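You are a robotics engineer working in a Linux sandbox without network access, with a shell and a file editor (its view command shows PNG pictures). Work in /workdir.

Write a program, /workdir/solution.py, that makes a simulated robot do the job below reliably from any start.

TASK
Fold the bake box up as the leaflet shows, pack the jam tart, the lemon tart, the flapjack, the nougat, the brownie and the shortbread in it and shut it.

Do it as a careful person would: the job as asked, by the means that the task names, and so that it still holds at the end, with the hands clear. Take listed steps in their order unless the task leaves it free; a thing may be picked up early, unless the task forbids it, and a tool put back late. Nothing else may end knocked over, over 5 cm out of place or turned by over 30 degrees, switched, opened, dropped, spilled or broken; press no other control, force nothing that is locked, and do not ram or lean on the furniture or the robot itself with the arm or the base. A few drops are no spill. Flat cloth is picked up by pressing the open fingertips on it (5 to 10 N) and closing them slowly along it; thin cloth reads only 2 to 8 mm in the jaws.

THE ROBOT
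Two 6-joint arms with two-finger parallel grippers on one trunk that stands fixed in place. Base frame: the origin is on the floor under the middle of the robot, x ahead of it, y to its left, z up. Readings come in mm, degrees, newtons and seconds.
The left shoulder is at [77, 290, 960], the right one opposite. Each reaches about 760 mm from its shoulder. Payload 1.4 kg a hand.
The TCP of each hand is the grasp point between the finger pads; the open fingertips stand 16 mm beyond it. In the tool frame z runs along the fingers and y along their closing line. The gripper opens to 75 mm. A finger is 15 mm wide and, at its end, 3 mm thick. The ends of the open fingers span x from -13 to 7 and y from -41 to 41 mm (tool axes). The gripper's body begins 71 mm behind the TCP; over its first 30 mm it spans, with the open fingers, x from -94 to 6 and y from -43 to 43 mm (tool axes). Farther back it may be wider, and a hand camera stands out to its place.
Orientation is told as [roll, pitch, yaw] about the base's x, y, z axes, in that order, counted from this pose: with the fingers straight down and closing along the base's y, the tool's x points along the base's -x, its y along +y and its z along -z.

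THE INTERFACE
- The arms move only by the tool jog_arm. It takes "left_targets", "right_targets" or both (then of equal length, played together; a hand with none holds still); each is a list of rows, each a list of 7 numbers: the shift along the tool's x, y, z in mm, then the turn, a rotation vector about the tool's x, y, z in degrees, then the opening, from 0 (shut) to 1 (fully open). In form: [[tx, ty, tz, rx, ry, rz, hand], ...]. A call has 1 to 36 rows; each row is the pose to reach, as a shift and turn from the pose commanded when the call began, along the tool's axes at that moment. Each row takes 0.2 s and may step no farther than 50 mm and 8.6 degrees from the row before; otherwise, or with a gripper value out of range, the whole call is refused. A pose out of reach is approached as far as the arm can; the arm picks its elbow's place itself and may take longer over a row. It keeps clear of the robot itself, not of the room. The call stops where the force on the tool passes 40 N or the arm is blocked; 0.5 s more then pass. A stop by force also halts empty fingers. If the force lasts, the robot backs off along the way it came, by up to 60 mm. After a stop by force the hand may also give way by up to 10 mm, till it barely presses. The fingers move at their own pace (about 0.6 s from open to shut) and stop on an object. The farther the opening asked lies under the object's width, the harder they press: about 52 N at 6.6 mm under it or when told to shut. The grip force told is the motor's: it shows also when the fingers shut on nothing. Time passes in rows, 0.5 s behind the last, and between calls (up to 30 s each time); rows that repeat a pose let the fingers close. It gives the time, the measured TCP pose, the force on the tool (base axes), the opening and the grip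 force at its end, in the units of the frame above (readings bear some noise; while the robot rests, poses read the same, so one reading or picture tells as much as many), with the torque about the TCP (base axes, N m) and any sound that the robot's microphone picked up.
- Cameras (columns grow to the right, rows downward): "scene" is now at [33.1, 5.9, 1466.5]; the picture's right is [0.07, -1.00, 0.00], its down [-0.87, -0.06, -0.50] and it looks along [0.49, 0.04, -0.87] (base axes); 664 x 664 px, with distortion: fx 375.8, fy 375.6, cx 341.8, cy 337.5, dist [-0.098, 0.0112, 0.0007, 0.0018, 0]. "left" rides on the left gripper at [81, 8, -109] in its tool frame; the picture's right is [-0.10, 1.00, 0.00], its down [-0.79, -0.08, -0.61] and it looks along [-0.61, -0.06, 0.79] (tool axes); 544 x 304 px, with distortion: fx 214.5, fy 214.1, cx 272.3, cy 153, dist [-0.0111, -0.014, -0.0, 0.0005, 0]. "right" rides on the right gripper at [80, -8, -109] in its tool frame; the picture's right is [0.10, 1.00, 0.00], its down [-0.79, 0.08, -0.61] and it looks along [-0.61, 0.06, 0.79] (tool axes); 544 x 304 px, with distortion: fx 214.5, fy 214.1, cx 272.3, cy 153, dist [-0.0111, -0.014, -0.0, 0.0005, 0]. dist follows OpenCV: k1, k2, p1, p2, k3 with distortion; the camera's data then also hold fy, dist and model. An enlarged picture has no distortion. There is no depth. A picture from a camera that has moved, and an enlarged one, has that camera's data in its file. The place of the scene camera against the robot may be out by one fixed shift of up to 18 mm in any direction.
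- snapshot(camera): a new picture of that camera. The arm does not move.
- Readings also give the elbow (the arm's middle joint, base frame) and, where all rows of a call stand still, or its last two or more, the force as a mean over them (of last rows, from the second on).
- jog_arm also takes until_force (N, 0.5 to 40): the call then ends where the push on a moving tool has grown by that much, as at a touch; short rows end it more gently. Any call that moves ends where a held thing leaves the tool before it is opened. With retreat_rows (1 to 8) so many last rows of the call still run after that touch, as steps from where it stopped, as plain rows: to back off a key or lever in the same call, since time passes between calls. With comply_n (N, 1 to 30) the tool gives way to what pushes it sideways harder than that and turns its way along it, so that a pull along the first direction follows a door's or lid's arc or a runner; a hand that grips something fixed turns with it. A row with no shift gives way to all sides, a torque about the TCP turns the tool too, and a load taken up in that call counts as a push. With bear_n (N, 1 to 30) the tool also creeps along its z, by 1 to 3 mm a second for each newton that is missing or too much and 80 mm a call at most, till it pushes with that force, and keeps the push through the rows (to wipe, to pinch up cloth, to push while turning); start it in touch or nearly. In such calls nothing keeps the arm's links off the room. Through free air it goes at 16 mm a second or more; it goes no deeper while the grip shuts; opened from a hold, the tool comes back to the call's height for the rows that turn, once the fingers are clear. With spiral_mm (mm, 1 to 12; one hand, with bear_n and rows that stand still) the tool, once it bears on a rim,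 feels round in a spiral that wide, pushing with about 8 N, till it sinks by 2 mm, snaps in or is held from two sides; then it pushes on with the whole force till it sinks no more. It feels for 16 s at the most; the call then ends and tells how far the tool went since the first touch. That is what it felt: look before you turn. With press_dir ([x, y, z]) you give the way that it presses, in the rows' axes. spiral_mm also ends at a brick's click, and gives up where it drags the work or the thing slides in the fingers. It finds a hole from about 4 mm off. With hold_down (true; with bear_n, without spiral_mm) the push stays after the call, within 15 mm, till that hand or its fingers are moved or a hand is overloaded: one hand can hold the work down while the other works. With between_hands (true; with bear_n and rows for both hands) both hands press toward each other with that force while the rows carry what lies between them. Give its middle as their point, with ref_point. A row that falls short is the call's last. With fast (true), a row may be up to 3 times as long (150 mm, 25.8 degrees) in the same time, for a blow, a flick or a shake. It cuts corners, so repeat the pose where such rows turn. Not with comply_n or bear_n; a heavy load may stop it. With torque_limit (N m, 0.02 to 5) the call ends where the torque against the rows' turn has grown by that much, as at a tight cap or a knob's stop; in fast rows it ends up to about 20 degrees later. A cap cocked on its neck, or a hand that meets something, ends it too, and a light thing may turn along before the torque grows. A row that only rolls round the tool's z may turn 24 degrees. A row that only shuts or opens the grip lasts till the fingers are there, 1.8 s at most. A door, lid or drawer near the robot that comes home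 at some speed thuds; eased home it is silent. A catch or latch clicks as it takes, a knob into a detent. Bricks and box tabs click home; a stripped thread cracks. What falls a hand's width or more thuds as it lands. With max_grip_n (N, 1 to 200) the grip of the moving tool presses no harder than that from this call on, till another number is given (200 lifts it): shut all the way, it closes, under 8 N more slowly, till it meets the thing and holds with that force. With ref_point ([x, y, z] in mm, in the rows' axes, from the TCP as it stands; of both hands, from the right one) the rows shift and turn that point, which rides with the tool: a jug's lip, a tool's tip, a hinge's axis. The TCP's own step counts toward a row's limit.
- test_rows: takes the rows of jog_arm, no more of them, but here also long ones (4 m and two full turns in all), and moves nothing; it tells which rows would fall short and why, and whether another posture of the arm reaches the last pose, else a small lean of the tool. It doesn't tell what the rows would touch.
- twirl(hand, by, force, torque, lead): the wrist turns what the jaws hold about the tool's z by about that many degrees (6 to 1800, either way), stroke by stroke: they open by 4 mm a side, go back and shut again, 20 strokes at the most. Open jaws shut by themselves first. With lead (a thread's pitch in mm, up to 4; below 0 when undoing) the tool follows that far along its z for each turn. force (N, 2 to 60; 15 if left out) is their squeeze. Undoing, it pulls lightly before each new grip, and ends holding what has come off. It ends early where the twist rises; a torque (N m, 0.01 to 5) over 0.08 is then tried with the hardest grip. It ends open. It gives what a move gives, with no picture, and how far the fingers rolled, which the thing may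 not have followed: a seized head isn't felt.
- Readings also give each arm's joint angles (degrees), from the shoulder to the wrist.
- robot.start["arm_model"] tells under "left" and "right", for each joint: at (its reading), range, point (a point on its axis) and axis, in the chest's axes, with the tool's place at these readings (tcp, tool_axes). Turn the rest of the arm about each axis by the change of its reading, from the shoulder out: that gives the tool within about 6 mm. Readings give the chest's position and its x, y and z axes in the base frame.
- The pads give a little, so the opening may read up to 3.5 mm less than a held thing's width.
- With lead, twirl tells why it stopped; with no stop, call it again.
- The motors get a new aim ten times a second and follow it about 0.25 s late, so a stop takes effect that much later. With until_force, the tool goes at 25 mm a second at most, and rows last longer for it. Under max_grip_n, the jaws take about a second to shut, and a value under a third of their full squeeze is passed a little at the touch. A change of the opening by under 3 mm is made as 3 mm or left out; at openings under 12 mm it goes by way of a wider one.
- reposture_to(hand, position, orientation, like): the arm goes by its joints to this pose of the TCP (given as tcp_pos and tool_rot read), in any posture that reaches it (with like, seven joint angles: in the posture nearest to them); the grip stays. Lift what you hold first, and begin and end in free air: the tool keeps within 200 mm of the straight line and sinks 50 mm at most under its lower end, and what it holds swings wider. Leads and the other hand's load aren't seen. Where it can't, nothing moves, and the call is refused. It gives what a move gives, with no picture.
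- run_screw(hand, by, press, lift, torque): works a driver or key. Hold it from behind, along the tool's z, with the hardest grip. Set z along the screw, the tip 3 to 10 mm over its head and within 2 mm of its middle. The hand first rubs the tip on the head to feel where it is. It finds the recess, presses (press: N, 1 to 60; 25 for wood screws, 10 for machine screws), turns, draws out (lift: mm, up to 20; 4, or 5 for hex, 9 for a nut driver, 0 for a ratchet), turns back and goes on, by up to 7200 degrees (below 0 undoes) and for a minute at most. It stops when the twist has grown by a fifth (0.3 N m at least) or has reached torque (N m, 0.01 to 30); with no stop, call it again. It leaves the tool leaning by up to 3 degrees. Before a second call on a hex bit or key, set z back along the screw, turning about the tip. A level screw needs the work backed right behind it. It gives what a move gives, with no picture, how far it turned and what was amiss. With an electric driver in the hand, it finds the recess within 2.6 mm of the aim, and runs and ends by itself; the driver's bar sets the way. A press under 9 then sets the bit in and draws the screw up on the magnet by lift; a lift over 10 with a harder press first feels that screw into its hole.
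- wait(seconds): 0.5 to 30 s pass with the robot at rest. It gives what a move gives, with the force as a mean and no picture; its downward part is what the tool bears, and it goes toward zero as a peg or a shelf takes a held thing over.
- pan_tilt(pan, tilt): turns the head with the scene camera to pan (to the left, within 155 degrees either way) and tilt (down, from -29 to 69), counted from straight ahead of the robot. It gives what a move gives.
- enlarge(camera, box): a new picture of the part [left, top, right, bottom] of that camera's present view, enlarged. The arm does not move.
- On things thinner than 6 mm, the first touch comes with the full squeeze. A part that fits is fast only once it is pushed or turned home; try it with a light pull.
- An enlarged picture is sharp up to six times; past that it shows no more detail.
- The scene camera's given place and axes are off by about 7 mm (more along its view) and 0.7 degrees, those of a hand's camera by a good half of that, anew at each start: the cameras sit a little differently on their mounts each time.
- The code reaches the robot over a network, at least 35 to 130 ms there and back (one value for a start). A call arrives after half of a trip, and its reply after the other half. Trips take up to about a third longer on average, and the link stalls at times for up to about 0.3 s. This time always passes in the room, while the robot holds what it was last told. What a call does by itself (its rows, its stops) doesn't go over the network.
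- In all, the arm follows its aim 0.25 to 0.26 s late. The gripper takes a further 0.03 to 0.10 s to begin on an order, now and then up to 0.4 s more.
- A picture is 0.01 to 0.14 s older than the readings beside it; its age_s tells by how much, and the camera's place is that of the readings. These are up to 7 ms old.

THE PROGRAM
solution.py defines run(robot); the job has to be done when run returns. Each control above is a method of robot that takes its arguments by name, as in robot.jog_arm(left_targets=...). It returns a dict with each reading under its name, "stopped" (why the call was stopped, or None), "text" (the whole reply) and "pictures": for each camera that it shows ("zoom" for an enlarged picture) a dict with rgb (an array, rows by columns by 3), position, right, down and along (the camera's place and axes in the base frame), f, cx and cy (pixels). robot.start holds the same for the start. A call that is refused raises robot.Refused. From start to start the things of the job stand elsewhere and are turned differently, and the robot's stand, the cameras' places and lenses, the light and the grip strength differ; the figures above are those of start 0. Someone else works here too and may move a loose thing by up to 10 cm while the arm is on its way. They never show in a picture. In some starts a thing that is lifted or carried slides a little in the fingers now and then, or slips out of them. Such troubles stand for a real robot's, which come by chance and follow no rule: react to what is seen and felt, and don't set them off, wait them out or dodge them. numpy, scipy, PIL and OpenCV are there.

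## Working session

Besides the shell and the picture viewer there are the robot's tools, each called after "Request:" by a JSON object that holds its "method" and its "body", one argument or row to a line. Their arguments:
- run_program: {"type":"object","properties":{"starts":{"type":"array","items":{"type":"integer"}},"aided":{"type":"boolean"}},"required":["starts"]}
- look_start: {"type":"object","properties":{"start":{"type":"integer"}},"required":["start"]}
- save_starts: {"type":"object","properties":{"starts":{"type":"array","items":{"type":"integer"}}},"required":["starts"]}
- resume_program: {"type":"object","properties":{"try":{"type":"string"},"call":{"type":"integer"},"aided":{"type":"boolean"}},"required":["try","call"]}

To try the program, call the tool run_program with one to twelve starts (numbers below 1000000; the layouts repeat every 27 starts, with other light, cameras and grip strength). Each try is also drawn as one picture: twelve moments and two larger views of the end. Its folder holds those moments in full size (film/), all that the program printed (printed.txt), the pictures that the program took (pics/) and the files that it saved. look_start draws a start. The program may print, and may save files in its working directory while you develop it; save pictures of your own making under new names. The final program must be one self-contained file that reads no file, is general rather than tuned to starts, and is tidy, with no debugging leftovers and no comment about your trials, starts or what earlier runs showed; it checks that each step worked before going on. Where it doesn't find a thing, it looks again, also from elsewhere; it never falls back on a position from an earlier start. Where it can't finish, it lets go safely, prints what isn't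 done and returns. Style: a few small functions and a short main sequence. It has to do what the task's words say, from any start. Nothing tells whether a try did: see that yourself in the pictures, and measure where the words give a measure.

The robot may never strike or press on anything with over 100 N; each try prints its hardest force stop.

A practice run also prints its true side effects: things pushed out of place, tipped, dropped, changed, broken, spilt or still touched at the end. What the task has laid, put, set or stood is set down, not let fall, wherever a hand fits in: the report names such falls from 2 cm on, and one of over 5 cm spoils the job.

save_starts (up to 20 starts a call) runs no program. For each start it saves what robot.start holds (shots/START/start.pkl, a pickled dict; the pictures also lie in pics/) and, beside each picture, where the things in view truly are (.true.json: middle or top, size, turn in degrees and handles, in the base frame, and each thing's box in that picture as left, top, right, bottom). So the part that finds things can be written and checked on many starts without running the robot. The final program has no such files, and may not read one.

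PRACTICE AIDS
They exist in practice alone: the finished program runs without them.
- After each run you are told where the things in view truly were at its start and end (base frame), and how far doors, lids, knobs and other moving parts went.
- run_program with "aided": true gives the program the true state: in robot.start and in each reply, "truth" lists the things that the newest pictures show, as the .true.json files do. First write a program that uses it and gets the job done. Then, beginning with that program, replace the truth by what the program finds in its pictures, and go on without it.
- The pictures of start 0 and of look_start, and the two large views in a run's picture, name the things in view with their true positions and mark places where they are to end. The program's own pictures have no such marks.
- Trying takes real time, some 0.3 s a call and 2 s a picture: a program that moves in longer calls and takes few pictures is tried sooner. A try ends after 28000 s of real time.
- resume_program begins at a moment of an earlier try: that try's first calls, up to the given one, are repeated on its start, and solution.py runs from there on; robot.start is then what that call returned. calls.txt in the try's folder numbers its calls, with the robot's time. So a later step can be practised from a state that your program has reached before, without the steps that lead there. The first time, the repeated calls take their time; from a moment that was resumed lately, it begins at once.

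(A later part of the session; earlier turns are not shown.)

```bash
cd /workdir; cat src/c_see.py src/c_view.py
```

```text
def edge_table():
    """Points along the panels' edges and slots: their panel, place and way out, and whether the card is cut there."""
    rows = []
    slots = [np.array([(u, -66.7), (u + 35, -66.7), (u + 35, -71.6), (u, -71.6)]) for u in (-68, 33)]
    for index, outline in [(i, panel[3]) for i, panel in enumerate(PANELS.values())] + [(0, slot) for slot in slots]:
        for a, b in zip(outline, np.roll(outline, -1, 0)):
            count, out = int(np.linalg.norm(b - a) / 6), unit(np.array([b[1] - a[1], a[0] - b[0]]))
            for point in a + np.outer((np.arange(count) + 0.5) / max(count, 1), b - a):
                beyond = [i for i, panel in enumerate(PANELS.values())
                          if cv2.pointPolygonTest(panel[3].astype('f4'), point + out, False) > 0]
                rows.append((index, (*point, 0), (*out, 0), beyond in ([], [index]), beyond == [index]))
    return [np.array(column) for column in zip(*rows)]


EDGE_PANEL, EDGE_POINT, EDGE_OUT, EDGE_CUT, EDGE_SLOT = edge_table()
CONVEX = [ConvexHull(panel[3]).equations for panel in PANELS.values()]


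def on_panels(names):
    return np.array([name in names for name in PANELS])[EDGE_PANEL]


def edges(box):
    """The edge points of the box, their ways out and their panels' normals."""
    R, t = (np.array(x)[EDGE_PANEL] for x in zip(*map(box.frame, PANELS)))
    return (R @ EDGE_POINT[..., None])[..., 0] + t, (R @ EDGE_OUT[..., None])[..., 0], R[..., 2]


def first_hit(box, eye, points):
    """How far along the ray to each point the box is met: 1 at the point, infinite where it is missed."""
    nearest = np.full(len(points), np.inf)
    for name, sides in zip(PANELS, CONVEX):
        R, t = box.frame(name)
        start, rays = (eye - t) @ R, (points - eye) @ R
        far = -start[2] / np.where(rays[:, 2] == 0, 1e-9, rays[:, 2])
        inside = ((start + far[:, None] * rays)[:, :2] @ sides[:, :2].T + sides[:, 2]).max(1) < 0.3
        nearest = np.where(inside & (far > 0), np.minimum(nearest, far), nearest)
    return nearest


class View:
    """A picture and its camera's true place. white is high on card and low on wood and cut edges."""

    def __init__(self, picture):
        self.picture, self.eye = picture, np.array(picture['position'], float)
        self.axes = np.array([picture['right'], picture['down'], picture['along']], float)
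        self.rgb = gaussian_filter(picture['rgb'].astype('f4'), (0.7, 0.7, 0))
        self.white = (self.rgb[..., 2] + 4) / (self.rgb[..., 0] + 35)

    def moved(self, shift, R, pivot=0):
        """This view with its camera turned about the pivot and then shifted."""
        view = copy.copy(self)
        view.eye, view.axes = pivot + shift + R @ (self.eye - pivot), self.axes @ R.T
        return view

    def along_with(self, old, new):
        """This view, moved as a box moves from its old place to its new one."""
        return self.moved(new.at(0, 0) - old.at(0, 0), turn(UP, new.place[2] - old.place[2]), old.at(0, 0))

    def depth(self, points):
        return (points - self.eye) @ self.axes[2]

    def project(self, points):
        x, y, z = np.moveaxis((points - self.eye) @ self.axes.T, -1, 0)
        x, y = np.clip([x, y] / np.maximum(z, 1), -1.7, 1.7)
        k1, k2, p1, p2, _ = self.picture.get('dist', np.zeros(5))
        r2, f = x * x + y * y, self.picture['f']
        k = 1 + k1 * r2 + k2 * r2 * r2
        x, y = x * k + 2 * p1 * x * y + p2 * (r2 + 2 * x * x), y * k + p1 * (r2 + 2 * y * y) + 2 * p2 * x * y
        return np.stack([x * f + self.picture['cx'], y * self.picture.get('fy', f) + self.picture['cy']], -1)

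    def sample(self, pixels):
        return map_coordinates(self.white, np.moveaxis(pixels[..., ::-1], -1, 0), order=1, cval=np.nan)

    def colours(self, grid):
        return cv2.remap(self.rgb, self.project(grid).astype('f4'), None, cv2.INTER_LINEAR)

    def blank_out(self, groups):
        """Leaves out what these groups of points cover."""
        mask = np.zeros(self.white.shape, 'u1')
        for points in groups:
            if np.sum(self.depth(points) > 25) > 2:
                cv2.fillConvexPoly(mask, cv2.convexHull(self.project(points[self.depth(points) > 25]).astype('i4')), 1)
        self.white = np.where(cv2.dilate(mask, np.ones((11, 11))) > 0, np.nan, self.white)


class Borders:
    """The places where a view should show white card ending, at a cut edge or against the table."""

    def __init__(self, view, box, names=PANELS):
        points, outs, normals = edges(box)
        index = np.tile(np.nonzero(on_panels(names) & (view.depth(points) > 40) & np.isfinite(view.sample(view.project(points))))[0], 2)
        face = np.repeat([CARD / 2, -CARD / 2], len(index) // 2)
        points, outs, normals = points[index] + face[:, None] * normals[index], outs[index], normals[index]
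        far = np.linalg.norm(points - view.eye, axis=1)[:, None]
        rays, pixel = (points - view.eye) / far, far / view.picture['f']
        runs = np.cross(outs, normals)
        across = unit(np.cross(rays, runs))
        across *= np.sign(np.sum(across * (outs * -np.sum(rays * normals, 1)[:, None] + normals * np.sum(rays * outs, 1)[:, None]), 1)
                          * face)[:, None]
        cut = EDGE_CUT[index] & (-np.sum(rays * outs, 1) * CARD > 1.2 * pixel[:, 0])
        facing = np.sum(rays * normals, 1) * face < 0
        inner, here, outer = first_hit(box, view.eye, np.vstack([points + k * across for k in (-3, 0, 4)])).reshape(3, -1)
        keep = np.isfinite(inner) & (np.minimum(inner, here) > 1 - 14 / far[:, 0])
        keep &= np.where(EDGE_SLOT[index], face > 0, cut | (facing & np.isinf(outer)))
        pixels = view.project(points)
        spacing = view.project(points + 6 * runs) - pixels + 1e-9
        keep &= index % np.ceil(4 / np.linalg.norm(spacing, axis=1)) == 0
        normals = unit(spacing)[:, ::-1] * [1, -1]
        normals *= np.sign(np.sum(normals * (view.project(points + across) - pixels), 1))[:, None]
        self.index, self.points, self.pixels, self.normals = (x[keep] for x in (index, points, pixels, normals))
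        lengths = np.clip(np.linalg.norm(spacing[keep], axis=1), 4, 12)
        crowd = np.maximum(0, 1 - cdist(self.pixels, self.pixels) / lengths[:, None]) * (self.normals @ self.normals.T > 0.7)
        self.weights = lengths / 6 / crowd.sum(1)

    def slopes(self, view, box, pivot, creases):
        """By how many pixels the borders move with the box's place, the camera's pose and the creases' angles."""
        def about(axis, point):
            return np.radians(np.cross(axis, self.points - point))
        still = 0 * self.points
        moves = [still + X, still + Y, about(UP, box.at(0, 0))] + [still - a for a in np.eye(3)] + [about(-a, pivot) for a in np.eye(3)]
        for name in creases:
            middle, out, inward = box.crease(name)
            moves.append(about(np.cross(out, inward), middle) * on_panels(family(name))[self.index, None])
        return np.sum((view.project(self.points + moves) - self.pixels) * self.normals, -1).T

    def find(self, view, reach):
        """How far off the clearest drop in whiteness lies, in pixels, and how clear it is; nan where hidden."""
        steps = np.arange(-reach - 1.5, reach + 1.6, 0.5)
        profile = view.sample(self.pixels[:, None] + steps[:, None] * self.normals[:, None])
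        drops, steps = profile[:, :-4] - profile[:, 4:], steps[2:-2]
        best = np.nan_to_num(drops * np.exp(-0.5 * (steps / (reach + 1)) ** 2))[:, 1:-1].argmax(1) + 1
        a, b, c = (drops[np.arange(len(best)), best + k] for k in (-1, 0, 1))
        return steps[best] + 0.25 * np.clip((a - c) / np.minimum(a - 2 * b + c, -1e-6), -2, 2), b + 0 * profile.sum(1)

    def evidence(self, view, reach=1.5):
        """For each border point in sight, its share of the picture's edges: counted against it where the picture shows none."""
        drops = self.find(view, reach)[1]
        return (self.weights * np.clip(drops / 0.04 - 1, np.where(EDGE_CUT[self.index], -1, -0.3), 1))[np.isfinite(drops)]


def edge_maps(view, radius):
    """For eight directions, how clearly the whiteness drops that way within the radius of each pixel."""
    slopes, disc = np.gradient(gaussian_filter(view.white, 0.8)), cv2.getStructuringElement(cv2.MORPH_ELLIPSE, (2 * radius + 1,) * 2)
    drops = [-2.5 * (np.cos(a) * slopes[1] + np.sin(a) * slopes[0]) - 1.5 * np.hypot(*slopes) for a in np.arange(8) * np.pi / 4]
    maps = [cv2.blur(cv2.dilate(np.clip(np.nan_to_num(drop) / 0.025 - 0.3, 0, 1).astype('f4'), disc), (radius | 1,) * 2) for drop in drops]
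    return np.pad(np.where(np.isnan(view.white), 0.4, maps), ((0, 0), (1, 1), (1, 1)), constant_values=0.4)


def likely_places(view, box, span, turn_span, names):
    """The box at the places near its own that fit the view, best first."""
    borders, step, middle = Borders(view, box, names), np.clip(span / 9, 3, 12), box.at(0, 0)
    maps = edge_maps(view, int(0.8 * step * view.picture['f'] / np.linalg.norm(middle - view.eye)) + 1)
    shifts, scores, places = level_grid(0, span, step).reshape(-1, 3), [], []
    for yaw in np.arange(-turn_span, turn_span + 0.1, step / 2.5):
        pixels = view.project((borders.points - middle) @ turn(UP, yaw).T + middle + shifts[:, None])
        column, row = np.moveaxis(np.clip(pixels + 1.5, 0, np.array(maps.shape[:0:-1]) - 1).astype(int), -1, 0)
        way = np.round((np.degrees(np.arctan2(*borders.normals.T[::-1])) - yaw) / 45).astype(int) % 8
        scores += list(maps[way, row, column].sum(1) - 2 * np.linalg.norm(shifts, axis=1) / span)
        places += list(box.place + shifts + yaw * UP)
    scores, places = np.array(scores), np.array(places)
    for _ in range(4):
        yield box.but(place=places[scores.argmax()])
        scores[np.linalg.norm((places - places[scores.argmax()]) * [1, 1, 2], axis=1) < 3.5 * step] = -np.inf


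def possible_angles(name, step):
    """The angles at which a crease may rest. Either of the wall top's two creases may take the bend."""
    if name == 'wall top':
        return [{name: share * angle, 'inner wall': (1 - share) * angle}
                for share, angles in ((1, (0, 95)), (0, (15, 65)), (0.55, (30, 184))) for angle in np.arange(*angles, 1.3 * step)]
    return [{name: angle} for angle in np.arange(-45.0 if name in EARS else 0, 96 if 'wall' in name else 110, step)]


def likely_angles(view, box, names):
    """The box with those angles of a chain of creases that fit the view, best first."""
    options = [box.but(dict(ChainMap(*parts))) for parts in itertools.product(*(possible_angles(name, 2.5 * len(names)) for name in names))]
    turns = np.array([[option.angles[name] - box.angles[name] for name in PANELS] for option in options])
    scores = np.array([Borders(view, option, family(names[0])).evidence(view, 2 * len(names)).sum() for option in options])
    for _ in range(3 * len(names)):
        yield options[scores.argmax()]
        scores[np.abs(turns - turns[scores.argmax()]).max(1) < 12] = -np.inf


def refine(view, box, pivot, slack, loose=(), names=PANELS, reaches=(6, 6, 4, 2.5, 1.5)):
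    """Fits the box's place, the loose creases and, within its slack, the camera's pose to the borders in the view."""
    def state(x):
        return view.moved(x[3:6], spun(x[6:9]), pivot), box.but({n: box.angles[n] + a for n, a in zip(loose, x[9:])}, box.place + x[:3])
    loose = sorted({*loose, *box.loose()})
    spread, x = np.r_[slack, [5] * len(loose)], np.zeros(9 + len(loose))
    for reach in reaches:
        camera, model = state(x * spread)
        borders = Borders(camera, model, names)
        offsets, drops = borders.find(camera, reach)
        slopes, offsets, step = borders.slopes(camera, model, pivot, loose) * spread, np.nan_to_num(offsets), 0 * x
        for _ in range(5):
            weighted = slopes.T * borders.weights * (drops > 0.04) / (4 + (5 * (slopes @ step - offsets) / reach) ** 2)
            step = np.linalg.solve(weighted @ slopes + np.eye(len(x)), weighted @ offsets - x)
        x += step
    return state(x * spread)


def match(view, box, pivot, slack, names=(), span=24, turn_span=6):
    """Fits the box to the view: first the panels that cannot have turned far, then the named creases."""
    def merit(fit, panels=PANELS):
        change = sum(abs(fit[1].bend(name) - box.bend(name)) for name in names)
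        return Borders(*fit, panels).evidence(fit[0]).sum() - 0.05 * change - 10 * np.linalg.norm((fit[1].place - box.place)[:2]) / span
    steady = PANELS.keys() - {child for name in names for child in family(name)}
    fits = [refine(view, guess, pivot, slack, (), steady, (12, 8) * (span > 50) + (6, 6, 4, 2.5, 1.5))
            for guess in (box, *likely_places(view, box, span, turn_span, steady))]
    seen, best = max(fits, key=lambda fit: merit(fit, steady))
    for name in names:
        if PANELS[name][0] not in names:
            linked = [child for child in family(name) if child in names]
            guesses = [best, *likely_angles(seen, best, linked)]
            seen, best = max((refine(seen, guess, pivot, np.array(slack) / 2, linked, reaches=(4, 2.5, 1.5)) for guess in guesses), key=merit)
    return seen, best


def agreement(view, box, names=PANELS):
    """The share of the borders in sight that the view confirms; 0 when too few are in sight."""
    evidence = Borders(view, box, names).evidence(view)
    return 0.5 + 0.5 * evidence.sum() / np.abs(evidence).sum() if len(evidence) > 15 else 0.0


def level_grid(middle, span, step):
    offsets = np.arange(-span, span + 0.1, step)
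    return middle + offsets[:, None, None] * X + offsets[:, None] * Y


def opened(mask, size):
    return cv2.morphologyEx(np.uint8(mask), cv2.MORPH_OPEN, np.ones((size, size)))


def filled(mask):
    """The convex hull of each patch of a mask."""
    hulls = [cv2.convexHull(patch) for patch in cv2.findContours(np.uint8(mask), cv2.RETR_EXTERNAL, cv2.CHAIN_APPROX_SIMPLE)[0]]
    return cv2.drawContours(np.zeros(mask.shape, 'u1'), hulls, -1, 1, -1) > 0


def depth_in(mask):
    """How far inside a mask of 4 mm cells each cell lies; below 0 outside it."""
    inside, outside = (np.minimum(cv2.distanceTransform(np.uint8(part), cv2.DIST_L2, 5), 250) for part in (mask, ~mask))
    return 4 * (inside - outside)


class TableMap:
    """The wooden top round the blank, and the other things on it."""

    def __init__(self, view, blank):
        self.grid = grid = level_grid((500, 100, TABLE), 700, 4)
        colours = np.log(cv2.GaussianBlur(view.colours(grid), (0, 0), 1) + 10)
        warmth, light = colours[..., 0] - colours[..., 2], colours[..., 0]
        away = -depth_in(np.isfinite(first_hit(blank, view.eye, grid.reshape(-1, 3))).reshape(light.shape))
        ring = (away > 20) & (away < 70)
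        free = opened((warmth > 0.35 * np.median(warmth[ring])) & (light > np.median(light[ring]) - 0.4) | (away < 14), 5)
        labels = cv2.connectedComponents(opened(free, 11))[1]
        self.top = depth_in(filled(labels == np.median(labels[away < 0])))
        self.things = depth_in(filled(opened((self.top > 20) & (free == 0) & np.isfinite(view.sample(view.project(grid))), 4)))

    def lookup(self, field, points):
        return map_coordinates(field, np.moveaxis(points - self.grid[0, 0, :2], -1, 0) / 4, order=1, cval=-99)

    def on_top(self, points):
        return self.lookup(self.top, points)

    def free(self, points, overhang):
        """Above 0 at the points (x, y) that are on the top, or nearly, and clear of the other things."""
        return self.lookup(np.minimum(self.top + overhang, -self.things - 25), points)


HAND_SLACK, HEAD_SLACK = (10, 10, 4, 0, 0, 3, 1.2, 1.2, 0), (20, 20, 6, 0, 0, 2, 0.1, 0.1, 0)
BOARD = [level_grid((x, y, 880), 55, 55) for x in (5, 115) for y in range(-385, 386, 110)]


def mounted(view, mount):
    return view.moved(mount[:3], spun(mount[3:]), view.eye)


class Cameras:
    """Takes pictures, and knows how far each camera sits off its given place."""

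    def __init__(self, arms):
        self.arms, self.robot = arms, arms.robot
        self.mounts, self.in_tool = {camera: np.zeros(6) for camera in HANDS + ('scene',)}, {}

    def without_arms(self, view, own=None, pose=None):
        parts = [arm_parts(hand, pose)[:3] if hand == own else arm_parts(hand, self.arms.pose(hand)) for hand in HANDS]
        view.blank_out(sum(parts, BOARD))
        return view

    def as_from(self, hand, pose):
        """The hand's last picture, as if taken in this pose."""
        view = mounted(self.in_tool[hand], self.mounts[hand]).moved(pose.p, pose.R)
        view.in_tool = self.in_tool[hand]
        return self.without_arms(view, hand, pose)

    def hand(self, hand):
        self.arms.wait(0.5)
        p, R = self.arms.read(hand)
        self.in_tool[hand] = View(self.robot.snapshot(camera=hand)['pictures'][hand]).moved(-p, R.T, p)
        return self.as_from(hand, self.arms.pose(hand))

    def lookout(self, hand, near, box, names):
        """The pose round the given one from which the hand's camera best tells the box's place and the named creases."""
        idle, walls, loose = arm_balls(other(hand), [self.arms.pose(other(hand))]), box.balls(), [*names, *set(box.loose()) - set(names)]
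        side, options = unit(near.R[:, 1] * [1, 1, 0]), []
        spread = np.r_[HAND_SLACK, [15 if name in names else 8 for name in loose]]
        for back, across, height in itertools.product((-40, 0, 50, 100), (-70, 0, 70), (70, 115, 160)):
            pose = near.shifted(back * np.cross(UP, side) + across * side + max(0, TABLE + height - near.point[2]) * UP)
            room = min(3 * reach(hand, [pose]) + 10, clearance(arm_balls(hand, [pose]), idle), room_round(pose, walls), 640 - pose.hull()[:, 0].max())
            view = self.as_from(hand, pose)
            borders = Borders(view, box)
            slopes = borders.slopes(view, box, near.point, loose) * spread * np.sqrt(borders.weights[:, None]) / 6
            doubts = np.sqrt(np.diag(np.linalg.inv(slopes.T @ slopes + np.eye(len(spread))))) * spread
            cost = doubts[[0, 1, 2, 5]].sum() + 0.5 * doubts[9:9 + len(names)].sum() + 300 / (10 + np.sum(borders.points[:, 2] < TABLE + 5))
            options.append((cost + 0.01 * np.linalg.norm(pose.p - near.p) + max(0, 30 - room), pose))
        return min(options, key=lambda option: option[0])[1]

    def scene(self, points=None):
        """The whole view from the head, or an enlarged one of these points."""
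        view = mounted(View(self.robot.snapshot(camera='scene')['pictures']['scene']), self.mounts['scene'])
        if points is not None:
            pixels, size = view.project(points), np.array(view.white.shape[::-1])
            frame = np.clip([pixels.min(0) - 15, pixels.max(0) + 15], 0, size - 1).astype(int).ravel().tolist()
            view = mounted(View(self.robot.enlarge(camera='scene', box=frame)['pictures']['zoom']), self.mounts['scene'])
        return self.without_arms(view)


def overviews(hand, box):
    """Varied poses from which a hand's camera has the whole blank in view."""
    idle = arm_balls(other(hand), [PARKED[other(hand)]])
    for roll, lean, v in ((-75, 0, 100), (-20, 20, 20), (25, -10, 100), (80, 10, 20)):
        target, options = box.at(0, v), []
        azimuth = np.degrees(np.arctan2(*(target - SHOULDER[hand])[1::-1]))
        for tilt, far, share in itertools.product(range(-30, 41, 10), range(300, 520, 40), (1, 0.6)):
            pose = Pose(target, aim(azimuth, tilt, share * roll), 75, tool_point=[80 - 0.61 * far, 0, 0.79 * far - 109]).shifted(0 * UP)
            room = min(reach(hand, [pose]), pose.hull()[:, 2].min() - TABLE - 60, 600 - pose.hull()[:, 0].max(),
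                       clearance(arm_balls(hand, [pose]), idle) - 60, 14)
            options.append((5 * room - far / 10 - 0.3 * abs(tilt - lean) + 20 * share, pose))
        yield max(options, key=lambda option: option[0])[1]


APEXES = np.array([[5, -39.2, 16], [5, 39.2, 16]])


def fingertips(views):
    """Where the open fingers end in a hand's pictures: they alone are dark in all of them."""
    light = np.max([view.rgb[..., 0] for view in views], 0)
    tips = []
    for corner in views[0].in_tool.project(APEXES).astype(int) - 32:
        patch = cv2.resize(light[corner[1]:, corner[0]:][:64, :64], None, fx=4, fy=4)
        rows, columns = np.nonzero(patch < (np.percentile(patch, 2) + np.median(patch)) / 2)
        tips.append(corner + np.array([columns[rows < rows.min() + 6].mean(), rows.min() - 2]) / 4 - 0.375)
    return np.array(tips)


def sightings(cameras, box):
    """Views of the blank from several poses of each hand, with the hand and its joints' readings."""
    for hand in HANDS:
        for pose in overviews(hand, box):
            cameras.arms.travel(hand, pose)
            yield cameras.hand(hand), hand, cameras.arms.joints(hand) - cameras.arms.zero[hand]
        cameras.arms.park(hand)


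def calibration(sights, box):
    """The blank at its true place, and for each hand the joints' zero errors and the camera's mount."""
    tips = {hand: fingertips([view for view, h, _ in sights if h == hand]) for hand in HANDS}
    spread = np.r_[15, 15, 1, np.tile([1.2, 1.5, 1.5, 2.5, 2, 2.5, 6, 6, 6, 0.4, 0.4, 0.4], 2)]

    def unpacked(x):
        return box.but(place=box.place + x[:3]), dict(zip(HANDS, x[3:].reshape(2, 2, 6)))

    def expected(errors, view, hand, joints):
        return mounted(view.in_tool, errors[hand][1]).moved(*forward(hand, joints + errors[hand][0]))

    def misfit(x):
        (blank, errors), terms = unpacked(x), [x / spread]
        for sight, seen, there in fits:
            told, true = expected(errors, *sight), seen.along_with(there, blank)
            terms += [(true.eye - told.eye + 100 * (true.axes[2] - told.axes[2])) / 2, spin_of(true.axes.T @ told.axes) / 0.5]
        return np.concatenate(terms + [(mounted(view.in_tool, errors[h][1]).project(APEXES) - tips[h]).ravel() / 1.4 for view, h, _ in sights])
    x, fits = np.zeros(27), []
    for span in (72, 54, 24):
        x = least_squares(misfit, x, x_scale=spread, loss='cauchy', f_scale=3).x
        (blank, errors), fits = unpacked(x), []
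        for sight in sights:
            view = expected(errors, *sight)
            view.white = sight[0].white
            seen, there = match(view, blank, blank.at(0, 60), np.array([30, 30, 6, 0, 0, 20, 4, 4, 0]) * span / 72, (), span, span / 6)
            fits += [(sight, seen, there)] * int(agreement(seen, there) > 0.8)
    if min(sum(sight[1] == hand for sight, _, _ in fits) for hand in HANDS) < 2:
        raise Trouble('a hand camera does not see the blank')
    x = least_squares(misfit, x, x_scale=spread, loss='cauchy', f_scale=3).x
    note('cal %s rms %.2f' % (len(fits), np.sqrt(np.mean(misfit(x)[27:] ** 2))))
    return unpacked(x)
```

```bash
cd /workdir; cat src/d_plan.py src/e_fold.py
```

```text
class Jaws:
    """Poses of a hand that closes across a crease. Tilt raises the outer finger; lean and along suit the arm's reach."""

    def __init__(self, box, name, sign, lean, along):
        crease, self.out, _ = box.crease(name)
        self.sign, self.across = sign, np.cross(self.out, UP)
        self.foot = np.array([*crease[:2], TABLE]) + along * self.across
        self.level = turn(self.out, lean) @ np.column_stack([-sign * self.across, sign * self.out, -UP])
        self.sideways = self.across * (self.level[:, 2] @ self.across) / self.level[2, 2]

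    def __call__(self, inward, height, tilt, gap, push=(0, 0), finger=-1, squeeze=0.0, share=0.0):
        """The inner (-1) or outer (1) fingertip lies so far inward of the crease and so high, and pushes (inward, down)."""
        pose = Pose(self.foot - inward * self.out + height * (UP + self.sideways), turn(self.across, tilt) @ self.level,
                    gap - squeeze, -push[0] * self.out - push[1] * UP, TIP + finger * self.sign * gap / 2 * Y)
        pose.point = pose.point - finger * share * gap * self.out
        return pose


def jaw_styles(alongs, leans=(-20, -10, 0, 10, 20)):
    return {(sign, lean, along): 0.4 * abs(lean) + 0.04 * abs(along) for sign in (1, -1) for lean in leans for along in alongs}


def room_round(pose, balls):
    """How far the hand keeps from these balls, and its body from what may lie on the table."""
    hull = pose.hull()
    return min(clearance(np.c_[hull, np.full(len(hull), -1.5)], balls), hull[FINGER_SIDE == 0, 2].min() - TABLE - 22)


def within_reach(hand, pose, shift):
    """The pose, moved by as much of the shift as the hand can follow."""
    return max((pose.shifted(share * shift) for share in (1, 0.75, 0.5, 0.25, 0)), key=lambda moved: min(reach(hand, [moved]), 5))


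BULK = np.array([[-44, 0, -166, 60], [-44, 0, -86, 62], [88, 0, -118, 28], [-15, 0, -15, 35]])


class Work:
    """A hand's piece of work: its key poses in each style, the styles' costs, and the other hand's work that helps with it."""

    def __init__(self, box, keys, styles, touched, helper=None, hands=HANDS, berth=10):
        home = box.but(place=(0, 0, 0))
        walls, ways = home.balls(touched), [keys(home, *style) for style in styles]
        room = np.array([min(room_round(pose, walls) for pose in way) for way in ways])
        self.keys, self.styles, self.helper, self.hands = keys, list(styles), helper, hands
        self.costs = np.array(list(styles.values())) + 2 * np.maximum(0, berth - room)
        self.p, self.R = np.array([[x.p for x in way] for way in ways]), np.array([[x.R for x in way] for way in ways])
        self.bulk = np.array([[[*(x.p + x.R @ ball[:3]), ball[3]] for x in way for ball in BULK] for way in ways])
        if helper:
            self.apart = np.array([[clearance(mine, theirs) for theirs in helper.bulk] for mine in self.bulk])

    def scores(self, hand, places):
        """How well the hand can work in each style with the box at each of the places, leaving room for the other hand."""
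        Z = turn(UP, places[:, 2])[:, None, None]
        p = (Z @ self.p[..., None])[..., 0] + places[:, None, None] * [1, 1, 0]
        scores = np.minimum(leeway(hand, p, Z @ self.R).min(-1), 25) - self.costs
        if self.helper:
            pairs = np.minimum(self.helper.scores(other(hand), places)[:, None], (self.apart - 15) / 1.5 - self.helper.costs)
            scores = np.minimum(scores, pairs.max(2) + 4) + 0.01 * scores
        return scores


def pin_pose(box, spot, yaw, tilt):
    """Both fingertips press the box down at the spot (u, v)."""
    return Pose(box.at(*spot, CARD), aim(box.place[2] + yaw, tilt, 0), 70, -17 * UP)


def pin_work(box, spots):
    """The ways to pin the box at one of the spots, each of which has its cost."""
    styles = {(spot, yaw, tilt): cost + 0.12 * abs(tilt) for spot, cost in spots.items() for yaw in range(0, 360, 30)
              for tilt in (0, 15, 30, 42, -20) if abs(spot[0]) + 35 * abs(np.sin(np.radians(yaw))) < 80}
    return Work(box, lambda *style: [pin_pose(*style)], styles, (), berth=16)


def best_plan(work, box, hand, scores):
    """The plan (score, hand, style, the other hand's style) for the best of the styles, with the arms clear of each other."""
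    style, helper = work.styles[scores.argmax()], work.helper
    if not helper:
        return scores.max(), hand, style, None
    keys, helps, best = work.keys(box, *style), helper.scores(other(hand), box.place[None])[0], (-99, None)
    busy = arm_balls(hand, keys + [keys[1].shifted(90 * UP)])
    helps = np.minimum(helps, work.apart[scores.argmax()] / 1.5 - helper.costs)
    for i in np.argsort(-helps):
        if helps[i] <= max(best[0], -8):
            break
        room = clearance(arm_balls(other(hand), helper.keys(box, *helper.styles[i])), busy)
        best = max(best, (min(helps[i], (room - 15) / 1.5 - helper.costs[i]), helper.styles[i]), key=lambda b: b[0])
    return min(scores.max(), best[0] + 4), hand, style, best[1]


def plan_here(work, box):
    return max((best_plan(work, box, hand, work.scores(hand, box.place[None])[0]) for hand in work.hands), key=lambda p: p[0])


def grip_work(box, sides):
    """The ways to take one of these side walls between the fingers."""
    def keys(box, side, sign, lean):
        astride = Jaws(box, side, sign, lean, 0)(-2 - 0.35 * (90 - box.angles[side]), 22, 0, 38, finger=0)
        return [astride, astride.shifted(0 * UP, 1.6)]
    styles = {(side, sign, lean): 0.15 * abs(lean) for side in sides for sign in (1, -1) for lean in (-30, -15, 0, 15, 30)}
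    return Work(box, keys, styles, [name for side in sides for name in family(side)])


def push_work(box):
    """The ways to push the flat blank straight at its centre of weight, with both fingertips on the table against an edge."""
    def keys(box, heading, roll, tilt):
        yaw = box.place[2] + heading
        ahead, R = polar(X, Y, yaw), aim(yaw, tilt, roll)
        corner = max(([-8, 0, 15.5], [5, 0, 15.5]), key=lambda point: R @ point @ (0.2 * ahead - UP))
        spot = box.at(*{0: (-138, 55), 90: (0, -175), 180: (138, 55), 270: (0, 305)}[heading])
        return [Pose(spot - away * ahead, R, 70, force * ahead - 5 * UP, np.array(corner)) for away, force in ((18, 0), (0, 2))]
    styles = {(heading, roll, tilt): 0.1 * abs(tilt) for heading in range(0, 360, 90) for roll in (0, 180) for tilt in range(-36, 37, 12)}
    return Work(box, keys, styles, (), berth=0)


def slide_work(box):
    """The box is slid by a side wall, or pushed while none stands."""
    sides = [side for side in SIDES if box.angles[side] > 70]
    return grip_work(box, sides) if sides else push_work(box)


def room_at(box, table, places):
    """Above 0 at the places where the box lies on the table, clear of all else."""
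    points = box.but(place=(0, 0, 0)).footprint()
    return table.free((points @ turn(UP, -places[:, 2]))[..., :2] + places[:, None, :2], 15 if box.height() > 40 else 60).min(1)


def slides(box, table):
    """The places that one or two straight slides lead to, cheapest first: (cost, place, (shift, hand, style) of the first slide)."""
    size, step, grips = np.array([17, 21, 37]), np.array([20, 20, 10]), slide_work(box)
    start = np.clip(np.rint((box.place - [250, 10, box.place[2] - 180]) / step), 0, size - 1)
    cells = np.array(list(np.ndindex(*size)))
    places = box.place + (cells - start) * step
    room = room_at(box, table, places)
    holds = np.full((len(places), 2, len(grips.styles)), -99, 'f4')
    for part in np.array_split(np.nonzero(room > min(0, room_at(box, table, box.place[None])[0] - 4))[0], 20):
        holds[part] = np.stack([grips.scores(hand, places[part]) for hand in HANDS], 1)
    ends = np.nonzero((room > 0) & (holds.max((1, 2)) > 3))[0]

    def from_cell(cell):
        line = np.rint(np.linspace(cell, cells[ends], 9)).astype(int)
        worst = holds.reshape(*size, -1)[tuple(np.moveaxis(line, -1, 0))].min(0)
        shift = (cells[ends] - cell) * step
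        if grips.styles[0][0] not in SIDES:
            aheads = np.array([polar(X, Y, box.place[2] + heading) for heading, _, _ in grips.styles * 2])
            worst[np.linalg.norm(np.cross(shift[:, None] * [1, 1, 9], aheads), axis=2) > 0.2 * shift @ aheads.T] = -99
        cost = 1 + 0.012 * np.hypot(*shift[:, :2].T) + 0.02 * np.abs(shift[:, 2]) + np.maximum(0, 14 - worst.max(1))
        return np.where(worst.max(1) > 3, cost, np.inf), worst.argmax(1)
    direct, grip = from_cell(start)
    costs, first = direct.copy(), np.arange(len(ends))
    for hub in np.random.default_rng(0).permutation(np.nonzero(direct < 12)[0])[:2400 // holds[0].size]:
        total = direct[hub] + from_cell(cells[ends[hub]])[0]
        first[total < costs], costs = hub, np.minimum(costs, total)
    costs += 0.015 * np.hypot(*(places[ends, :2] - [380, 160]).T) + 0.03 * np.abs((places[ends, 2] + 195) % 360 - 180)
    hand, style = np.divmod(grip[first], len(grips.styles))
    return [(costs[i], places[ends[i]], (places[ends[first[i]]] - box.place, HANDS[hand[i]], grips.styles[style[i]]))
            for i in np.argsort(costs) if costs[i] < np.inf]


def plan_move(work, box, table):
    """The work's score at the best place that the box can be slid to, and the first slide on the way there."""
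    options, tried, best = slides(box, table), [], (-999, -999, None)
    for batch in (options[i:i + 200] for i in range(0, len(options), 200)):
        costs, places = (np.array([option[k] for option in batch]) for k in (0, 1))
        if 25 - work.costs.min() - costs[0] < best[0] + 2:
            break
        for hand in work.hands:
            scores = work.scores(hand, places)
            hopes = scores.max(1) - costs
            for i in np.argsort(-hopes):
                if hopes[i] > max(best[0] + 1, -25) and not any(hand == h and np.abs(places[i] - p).sum() < 35 for h, p in tried):
                    tried.append((hand, places[i]))
                    score = best_plan(work, box.but(place=places[i]), hand, scores[i])[0]
                    best = max(best, (score - costs[i], score, batch[i][2]), key=lambda b: b[0])
    return best[1:]


PRESS = 25
FLAPS = {'left side': 47.2, 'right side': 47.2, 'wall top': 50.6, 'front wall': 53, 'left lid wing': 38, 'right lid wing': 38, 'lid flap': 38}


def flap_work(box, name):
    def keys(box, *style):
        jaws = Jaws(box, name, *style)
        return [jaws(20, CARD, -3, 75), jaws(30, CARD, 38, 25)]
    return Work(box, keys, jaw_styles((-16, 0, 16) if 'wall' in name else (-30, 0, 30)), family(name))


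def nip_stroke(arms, hand, jaws, depth, length, rest, top):
    """One fingertip pins the card down while the other nips the flap's edge, and the hand tilts to lift it."""
    span, height = polar(X, Y, rest)[:2] * length
    arms.move(hand, [jaws(depth, CARD, -2.5, span + depth, (0, PRESS), squeeze=13, share=0.3)] * 5, max_grip_n=12)
    if arms.gap(hand) < span + depth - 11:
        return
    inside = arms.gap(hand) - span

    def chord(tilt):
        run, rise = polar(X, Y, tilt)[:2] * inside
        return run + np.sqrt(max(length ** 2 - (rise + height) ** 2, 400))
    steps = [(-2.5, 0.2), (-2.5, 0.1), (-2, 0), (-1, 0), (0, 0), (1, 0), (2.5, 0)] if rest < 8 else [(-1, 0.1), (1, 0)]
    steps += [(tilt, 0) for tilt in np.r_[np.arange(4, top, 3.5), [top] * 12]]
    arms.move(hand, [jaws(depth, CARD, tilt, chord(tilt), (0, PRESS), squeeze=8, share=share) for tilt, share in steps])
    note('  stroke %.1f/%.1f chord %.1f' % (inside, depth, chord(top)), hand)
    arms.move(hand, [jaws(depth, CARD, top / 2, min(75, chord(top) + 10), (0, 14)), jaws(depth, CARD, 0, 75, (0, 7))], 12)


def overfold(arms, hand, jaws, depth, length, peak, force):
    """Shuts the jaws on a raised flap, folds it far past upright and presses it down, as the card springs back by almost half."""
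    arms.move(hand, [jaws(depth, CARD, 0, gap, (0, 18)) for gap in np.r_[np.arange(72, depth + 4, -4), [depth + 4] * 2]], max_grip_n=10)
    if arms.gap(hand) > depth + 9:
        arms.move(hand, [jaws(depth, CARD, 0, 75, (0, 7))], 12)
        return False
    way = [jaws(depth, CARD, tilt, (depth * np.sin(np.radians(angle)) + 2) / np.cos(np.radians(angle - 90 - tilt)), (0, 18), share=0.3)
           for angle, tilt in zip(np.linspace(95, peak, 10), np.linspace(3, 36, 10))]
    radius = 0.62 * depth
    press = [jaws(*(radius * polar(-X, Y, angle) + 3 * Y)[:2], tilt, way[-1].gap, (0, load), finger=1)
             for angle, tilt, load in ((peak - 4, 28, force / 2), (peak + 2, 15, force), (peak - 6, 33, 5))]
    firm = bool(radius > 0.6 * length)
    arms.move(hand, way + (press[:2] if firm else way[-1:]), max_grip_n=20)
    arms.wait(5 if firm else 1)
    note('  over %.1f %s' % (way[-1].gap, arms.reply[hand + '_force']), hand)
    arms.move(hand, press[2:] * firm + [jaws(depth, CARD, 30, depth + 8, (0, 6)), jaws(depth, CARD, 15, 72, (0, 4)), jaws(depth, 8, 0, 75)], 14)
    return True


def fold_flap(job, name, wanted):
    """Folds a flap with one hand until it rests at the wanted angle."""
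    arms, length, locked = job.arms, FLAPS[name], 36 if wanted > 60 else 90
    hand, style = job.stage(flap_work(job.box, name), name)
    presses = 0
    for _ in range(12):
        job.look(hand, Jaws(job.box, name, *style)(22, 56, -2.5, 75), name)
        rest, jaws = job.box.bend(name), Jaws(job.box, name, *style)
        if rest >= wanted - 3 * max(0, presses - 2):
            return
        nip = rest < locked
        depth = min(69 - length * np.cos(np.radians(rest)), 30 if nip else 1.27 * length)
        job.hover(hand, jaws(depth, 40, -2.5, 75))
        arms.move(hand, [jaws(depth, height, -2.5, 75) for height in (40, 22, 7, -1, -1)]
                  + [jaws(depth, CARD, -2.5, 75, (0, PRESS if nip else 18), share=0.3 * nip)] * 2, 12)
        if nip:
            nip_stroke(arms, hand, jaws, depth, length, rest, 26 if rest < 8 else 36)
            job.suppose(name, rest + 12)
        elif overfold(arms, hand, jaws, depth, length, 146, 34):
            job.suppose(name, 82)
            presses += 1
        else:
            locked = min(rest + 4, 55)
    raise Trouble(f'the {name} does not stay up')


def ear_pose(box, name, angle, face, spin, toward, tilt):
    """The rear one of two fingers astride an ear touches it at this angle. The fingers' straight edge, which turns along
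    by the share spin, and their lean are told as angles of the ear."""
    def heading(a):
        return np.degrees(np.arctan2(*polar(out, inward, a)[1::-1]))
    crease, out, inward = box.crease(name)
    along = np.cross(out, inward)
    crease = crease + along * (TABLE + 14 - crease[2]) / along[2]
    edge = face + spin * np.clip(angle, 0, 70)
    R = aim(heading(toward), tilt, heading(edge) + 180 - heading(toward))
    rear = np.sign(R[:, 1] @ polar(out, inward, edge + (90 if face > 45 else -90)))
    finger = (HAND[FINGER_SIDE == rear] - TIP) @ R.T
    ray, push = polar(out, inward, angle), polar(out, inward, angle + 90)
    push = unit(push * [1, 1, 0])
    low, high = (np.max(finger[finger[:, 2] < height] @ push) for height in (8, 40))
    tip = crease + 42 * ray - (high + CARD / 2) * push
    pose = Pose([*tip[:2], TABLE + 13 + 34 * max(0, rear * R[2, 1])], R, 34, push * np.clip(angle / 100, 0, 1.3), TIP + 17 * rear * Y)
    pose.overhang, pose.clear = high - low, pose.shifted(-19 * push)
    return pose


def ear_work(box, name):
    """Pushed high up, an ear tips its side over and jams on the floor, so the fingertip has to lead."""
    def keys(box, *style):
        return [ear_pose(box, name, min(box.angles[name], 0), *style).clear, ear_pose(box, name, 70, *style), ear_pose(box, name, 148, *style)]
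    turns = [(180, 0), (180, 0.6), (150, 0), (120, 0), (90, 0.5), (0, 1), (20, 1)]
    walls, leans = box.balls(), [(0, 0)] + list(itertools.product(range(0, 360, 30), (12, 24, 36)))
    styles = {style: 0.2 * ear_pose(box, name, 148, *style).overhang + 0.15 * style[3] + 2 * style[1]
              for style in (a + b for a in turns for b in leans)
              if max(ear_pose(box, name, angle, *style).overhang for angle in (5, 30, 55)) < 2 and room_round(keys(box, *style)[0].shifted(25 * UP), walls) > 7}
    pins = {(u, v): abs(v) / 90 for v in (0, 100, -115, 160, 215) for u in (-40, 40)}
    return Work(box, keys, styles, [name], pin_work(box, pins))


def fold_ear(job, name):
    """Sweeps an ear round until it rests square to its side."""
    hand, style = job.stage(ear_work(job.box, name), name)
    job.look(hand, ear_pose(job.box, name, max(job.box.angles[name], 0), *style).clear, name)
    for peak in (148, 156, 164):
        if job.box.angles[name] > 76:
            return
        way = [ear_pose(job.box, name, angle, *style) for angle in np.linspace(job.box.angles[name], peak, 14)]
        job.hover(hand, way[0].clear)
        job.arms.move(hand, [way[0].clear, way[0].clear] + way + way[-1:], 14)
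        job.arms.wait(8)
        note('  swept')
        back = [ear_pose(job.box, name, angle, *style).shifted(0 * UP) for angle in np.linspace(peak, 65, 7)]
        job.arms.move(hand, back + [back[-1].shifted(55 * UP)], 14)
        job.suppose(name, 85)
        job.look(hand, back[-1], name)
    job.expect(name, 76)


def carry_pose(jaws, fold, wall, gap, force=0):
    """The jaws hold the inner wall, which rested at the angle fold, and the front wall stands at the angle wall."""
    lean = min(90 - fold, 45) * (1 - wall / 90)
    tip = CARD / 2 * Y + 47.2 * polar(-X, Y, wall) + 28 * polar(-X, Y, np.interp(wall, [0, 10], [fold, 90 - lean]))
    return jaws(*tip[:2], -lean, gap, force * polar(-Y, X, wall)[:2], finger=0)


def carry_work(box):
    def keys(box, *style):
        return [carry_pose(Jaws(box, 'front wall', *style), box.bend('wall top'), wall, 28) for wall in (0, 45, 90)]
    pins = pin_work(box, {(u, v): (v + 10) / 12 for v in (-10, 15, 40) for u in (0, -35, 35)})
    return Work(box, keys, jaw_styles((-50, -20, 0, 20, 50), range(-36, 37, 12)), family('front wall'), pins)


def raise_front(job):
    """Takes the raised inner wall by its faces and carries the front wall up with it."""
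    hand, style = job.stage(carry_work(job.box), 'front wall', 'wall top')
    job.look(hand, carry_pose(Jaws(job.box, 'front wall', *style), job.box.bend('wall top'), 0, 28), 'front wall', 'wall top')
    jaws, fold = Jaws(job.box, 'front wall', *style), job.box.bend('wall top')
    rest = job.box.angles['front wall'] * (job.box.angles['front wall'] > 6)
    start = carry_pose(jaws, fold, rest, 28)
    job.hover(hand, start.shifted(-45 * start.R[:, 2]))
    job.arms.move(hand, [start.shifted(-45 * start.R[:, 2]), start] + [start.shifted(0 * UP, 0)] * 5, 12, max_grip_n=30)
    note('  pinched', hand)
    if not 1.2 < job.arms.gap(hand) < 6:
        raise Trouble('the inner wall is not in the fingers')
    job.arms.follow(hand, [carry_pose(jaws, fold, wall, 0, min(4, wall / 4)) for wall in [*np.linspace(rest + 8, 92, 10), 92]], 4)
    job.arms.wait(3)
    note('  carried', hand)
    back = [carry_pose(jaws, fold, wall, gap, force) for wall, gap, force in ((80, 0, 3), (68, 0, 1.5), (58, 0, 0), (58, 30, 0), (58, 30, 0))]
    job.arms.move(hand, back + [back[-1].shifted(-45 * back[-1].R[:, 2])], 12)
    job.suppose('front wall', 45)
    job.look(hand, back[-1], 'front wall', 'wall top')
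    job.expect('front wall', 28)


def roll_way(jaws):
    """The inner finger stands the front wall up and rolls the inner wall over, while the outer one comes to back it."""
    way = []
    for wall, fold, tilt, play, inward, down in ((32, 20, 50, 0, 0, 0), (50, 33, 50, 0, 0.5, 0), (68, 45, 50, 0, 0.5, 0), (80, 55, 52, 5, 1, 0.5),
                                                 (82, 68, 52, 3, 0.5, 1.5), (83, 82, 46, 2, 0.5, 3), (84, 96, 38, 2, 0.5, 4), (85, 111, 30, 2, 0.5, 4.5)):
        top, flap = polar(-X, Y, wall + min(fold, 45 + fold / 4)), polar(-X, Y, wall + fold)
        tip = CARD / 2 * (Y - polar(Y, X, wall + fold)) + 47.2 * polar(-X, Y, wall) + 6.7 * top + 32 * flap
        gap = (tip @ polar(Y, X, wall) + CARD / 2) / np.sin(np.radians(wall + tilt)) + play
        way.append(jaws(*tip[:2], -tilt, gap if wall > 75 else 20, (inward, down)))
    return way


def roll_work(box):
    def keys(box, *style):
        jaws = Jaws(box, 'front wall', *style)
        return [*roll_way(jaws)[::4], jaws(8, CARD, 0, 10)]
    pins = {(u, v): abs(v - 100) / 40 for v in (100, 45, 160) for u in (0, -40, 40)}
    return Work(box, keys, jaw_styles((-16, 0, 16)), family('front wall'), pin_work(box, pins))


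def roll_front(job):
    """Rolls the inner wall down over the ears, squeezes its tabs along the floor and presses them into their slots."""
    arms = job.arms
    hand, style = job.stage(roll_work(job.box), 'front wall', 'wall top')
    job.look(hand, roll_way(Jaws(job.box, 'front wall', *style))[0])
    jaws = Jaws(job.box, 'front wall', *style)
    job.hover(hand, roll_way(jaws)[0].shifted(10 * UP + 25 * jaws.out))
    arms.follow(hand, roll_way(jaws), 5, max_grip_n=30)
    note('  rolled', hand)
    way = [jaws(40, 29, -18, 48, (0, 5)), jaws(39, 18, -8, 44, (0, 7)), jaws(36, 8, 0, 40, (0, 10)), jaws(36, CARD, 0, 38, (0, 14))]
    arms.move(hand, [pose for pose in way for _ in range(3)], 10)
    note('  down', hand)
    arms.move(hand, [jaws(-CARD / 2, CARD, 0, max(gap, 9.5), (0, 5), finger=1, squeeze=max(gap, 9.5) - gap + 6)
                     for gap in np.r_[np.arange(38, 6, -2), [6] * 10]], max_grip_n=60)
    note('  squeezed', hand)
    shut = 6 < arms.gap(hand) < 11
    loose = jaws(3.3, 6, 0, min(75, arms.gap(hand) + (20 if shut else 50)), finger=0)
    arms.move(hand, [loose] * 4 + [loose.shifted(70 * UP)], 12)
    if not shut:
        raise Trouble('the inner wall does not go down')
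    above = jaws(5.5, 70, 0, 1, finger=0)
    arms.follow(hand, [above, above.shifted(-14 * UP)], max_grip_n=10)
    arms.move(hand, [jaws(5.5, 47, 0, 1, (0, force), finger=0) for force in (0, 0, 14, 28, 28, 28, 28, 14, 0)] + [above], 10)
    job.box = job.box.but({name: 90 for name in family('front wall') + SIDES + EARS[::2]})
    if arms.clicks < 2:
        job.survey('front wall', 'wall top')
        job.expect('front wall', 80)
        job.expect('wall top', 125)
        job.box = job.box.but({name: 90 for name in family('front wall')})


def square_side(job, name):
    """Pinches a side wall upright: where it leans out, its ear stands too high for the inner wall to pass."""
    hand, style = job.stage(grip_work(job.box, [name]), name)
    job.look(hand, Jaws(job.box, *style, 0)(-5, 72, 0, 38, finger=0), name)
    jaws = Jaws(job.box, *style, 0)
    way = [jaws(-5, 72, 0, 38, finger=0), jaws(-2, 22, 0, 38, finger=0)] + [jaws(1.5, 22, 4, 0, finger=0)] * 12
    job.hover(hand, way[1])
    job.arms.move(hand, way, 14, max_grip_n=12)
    note('  squared', hand)
    if not 1.2 < job.arms.gap(hand) < 6:
        raise Trouble(f'the {name} is not in the fingers')
    job.arms.move(hand, [jaws(1, 22, 2, 10, finger=0), way[1], way[1], way[0]], 14)
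    job.suppose(name, 89)
```

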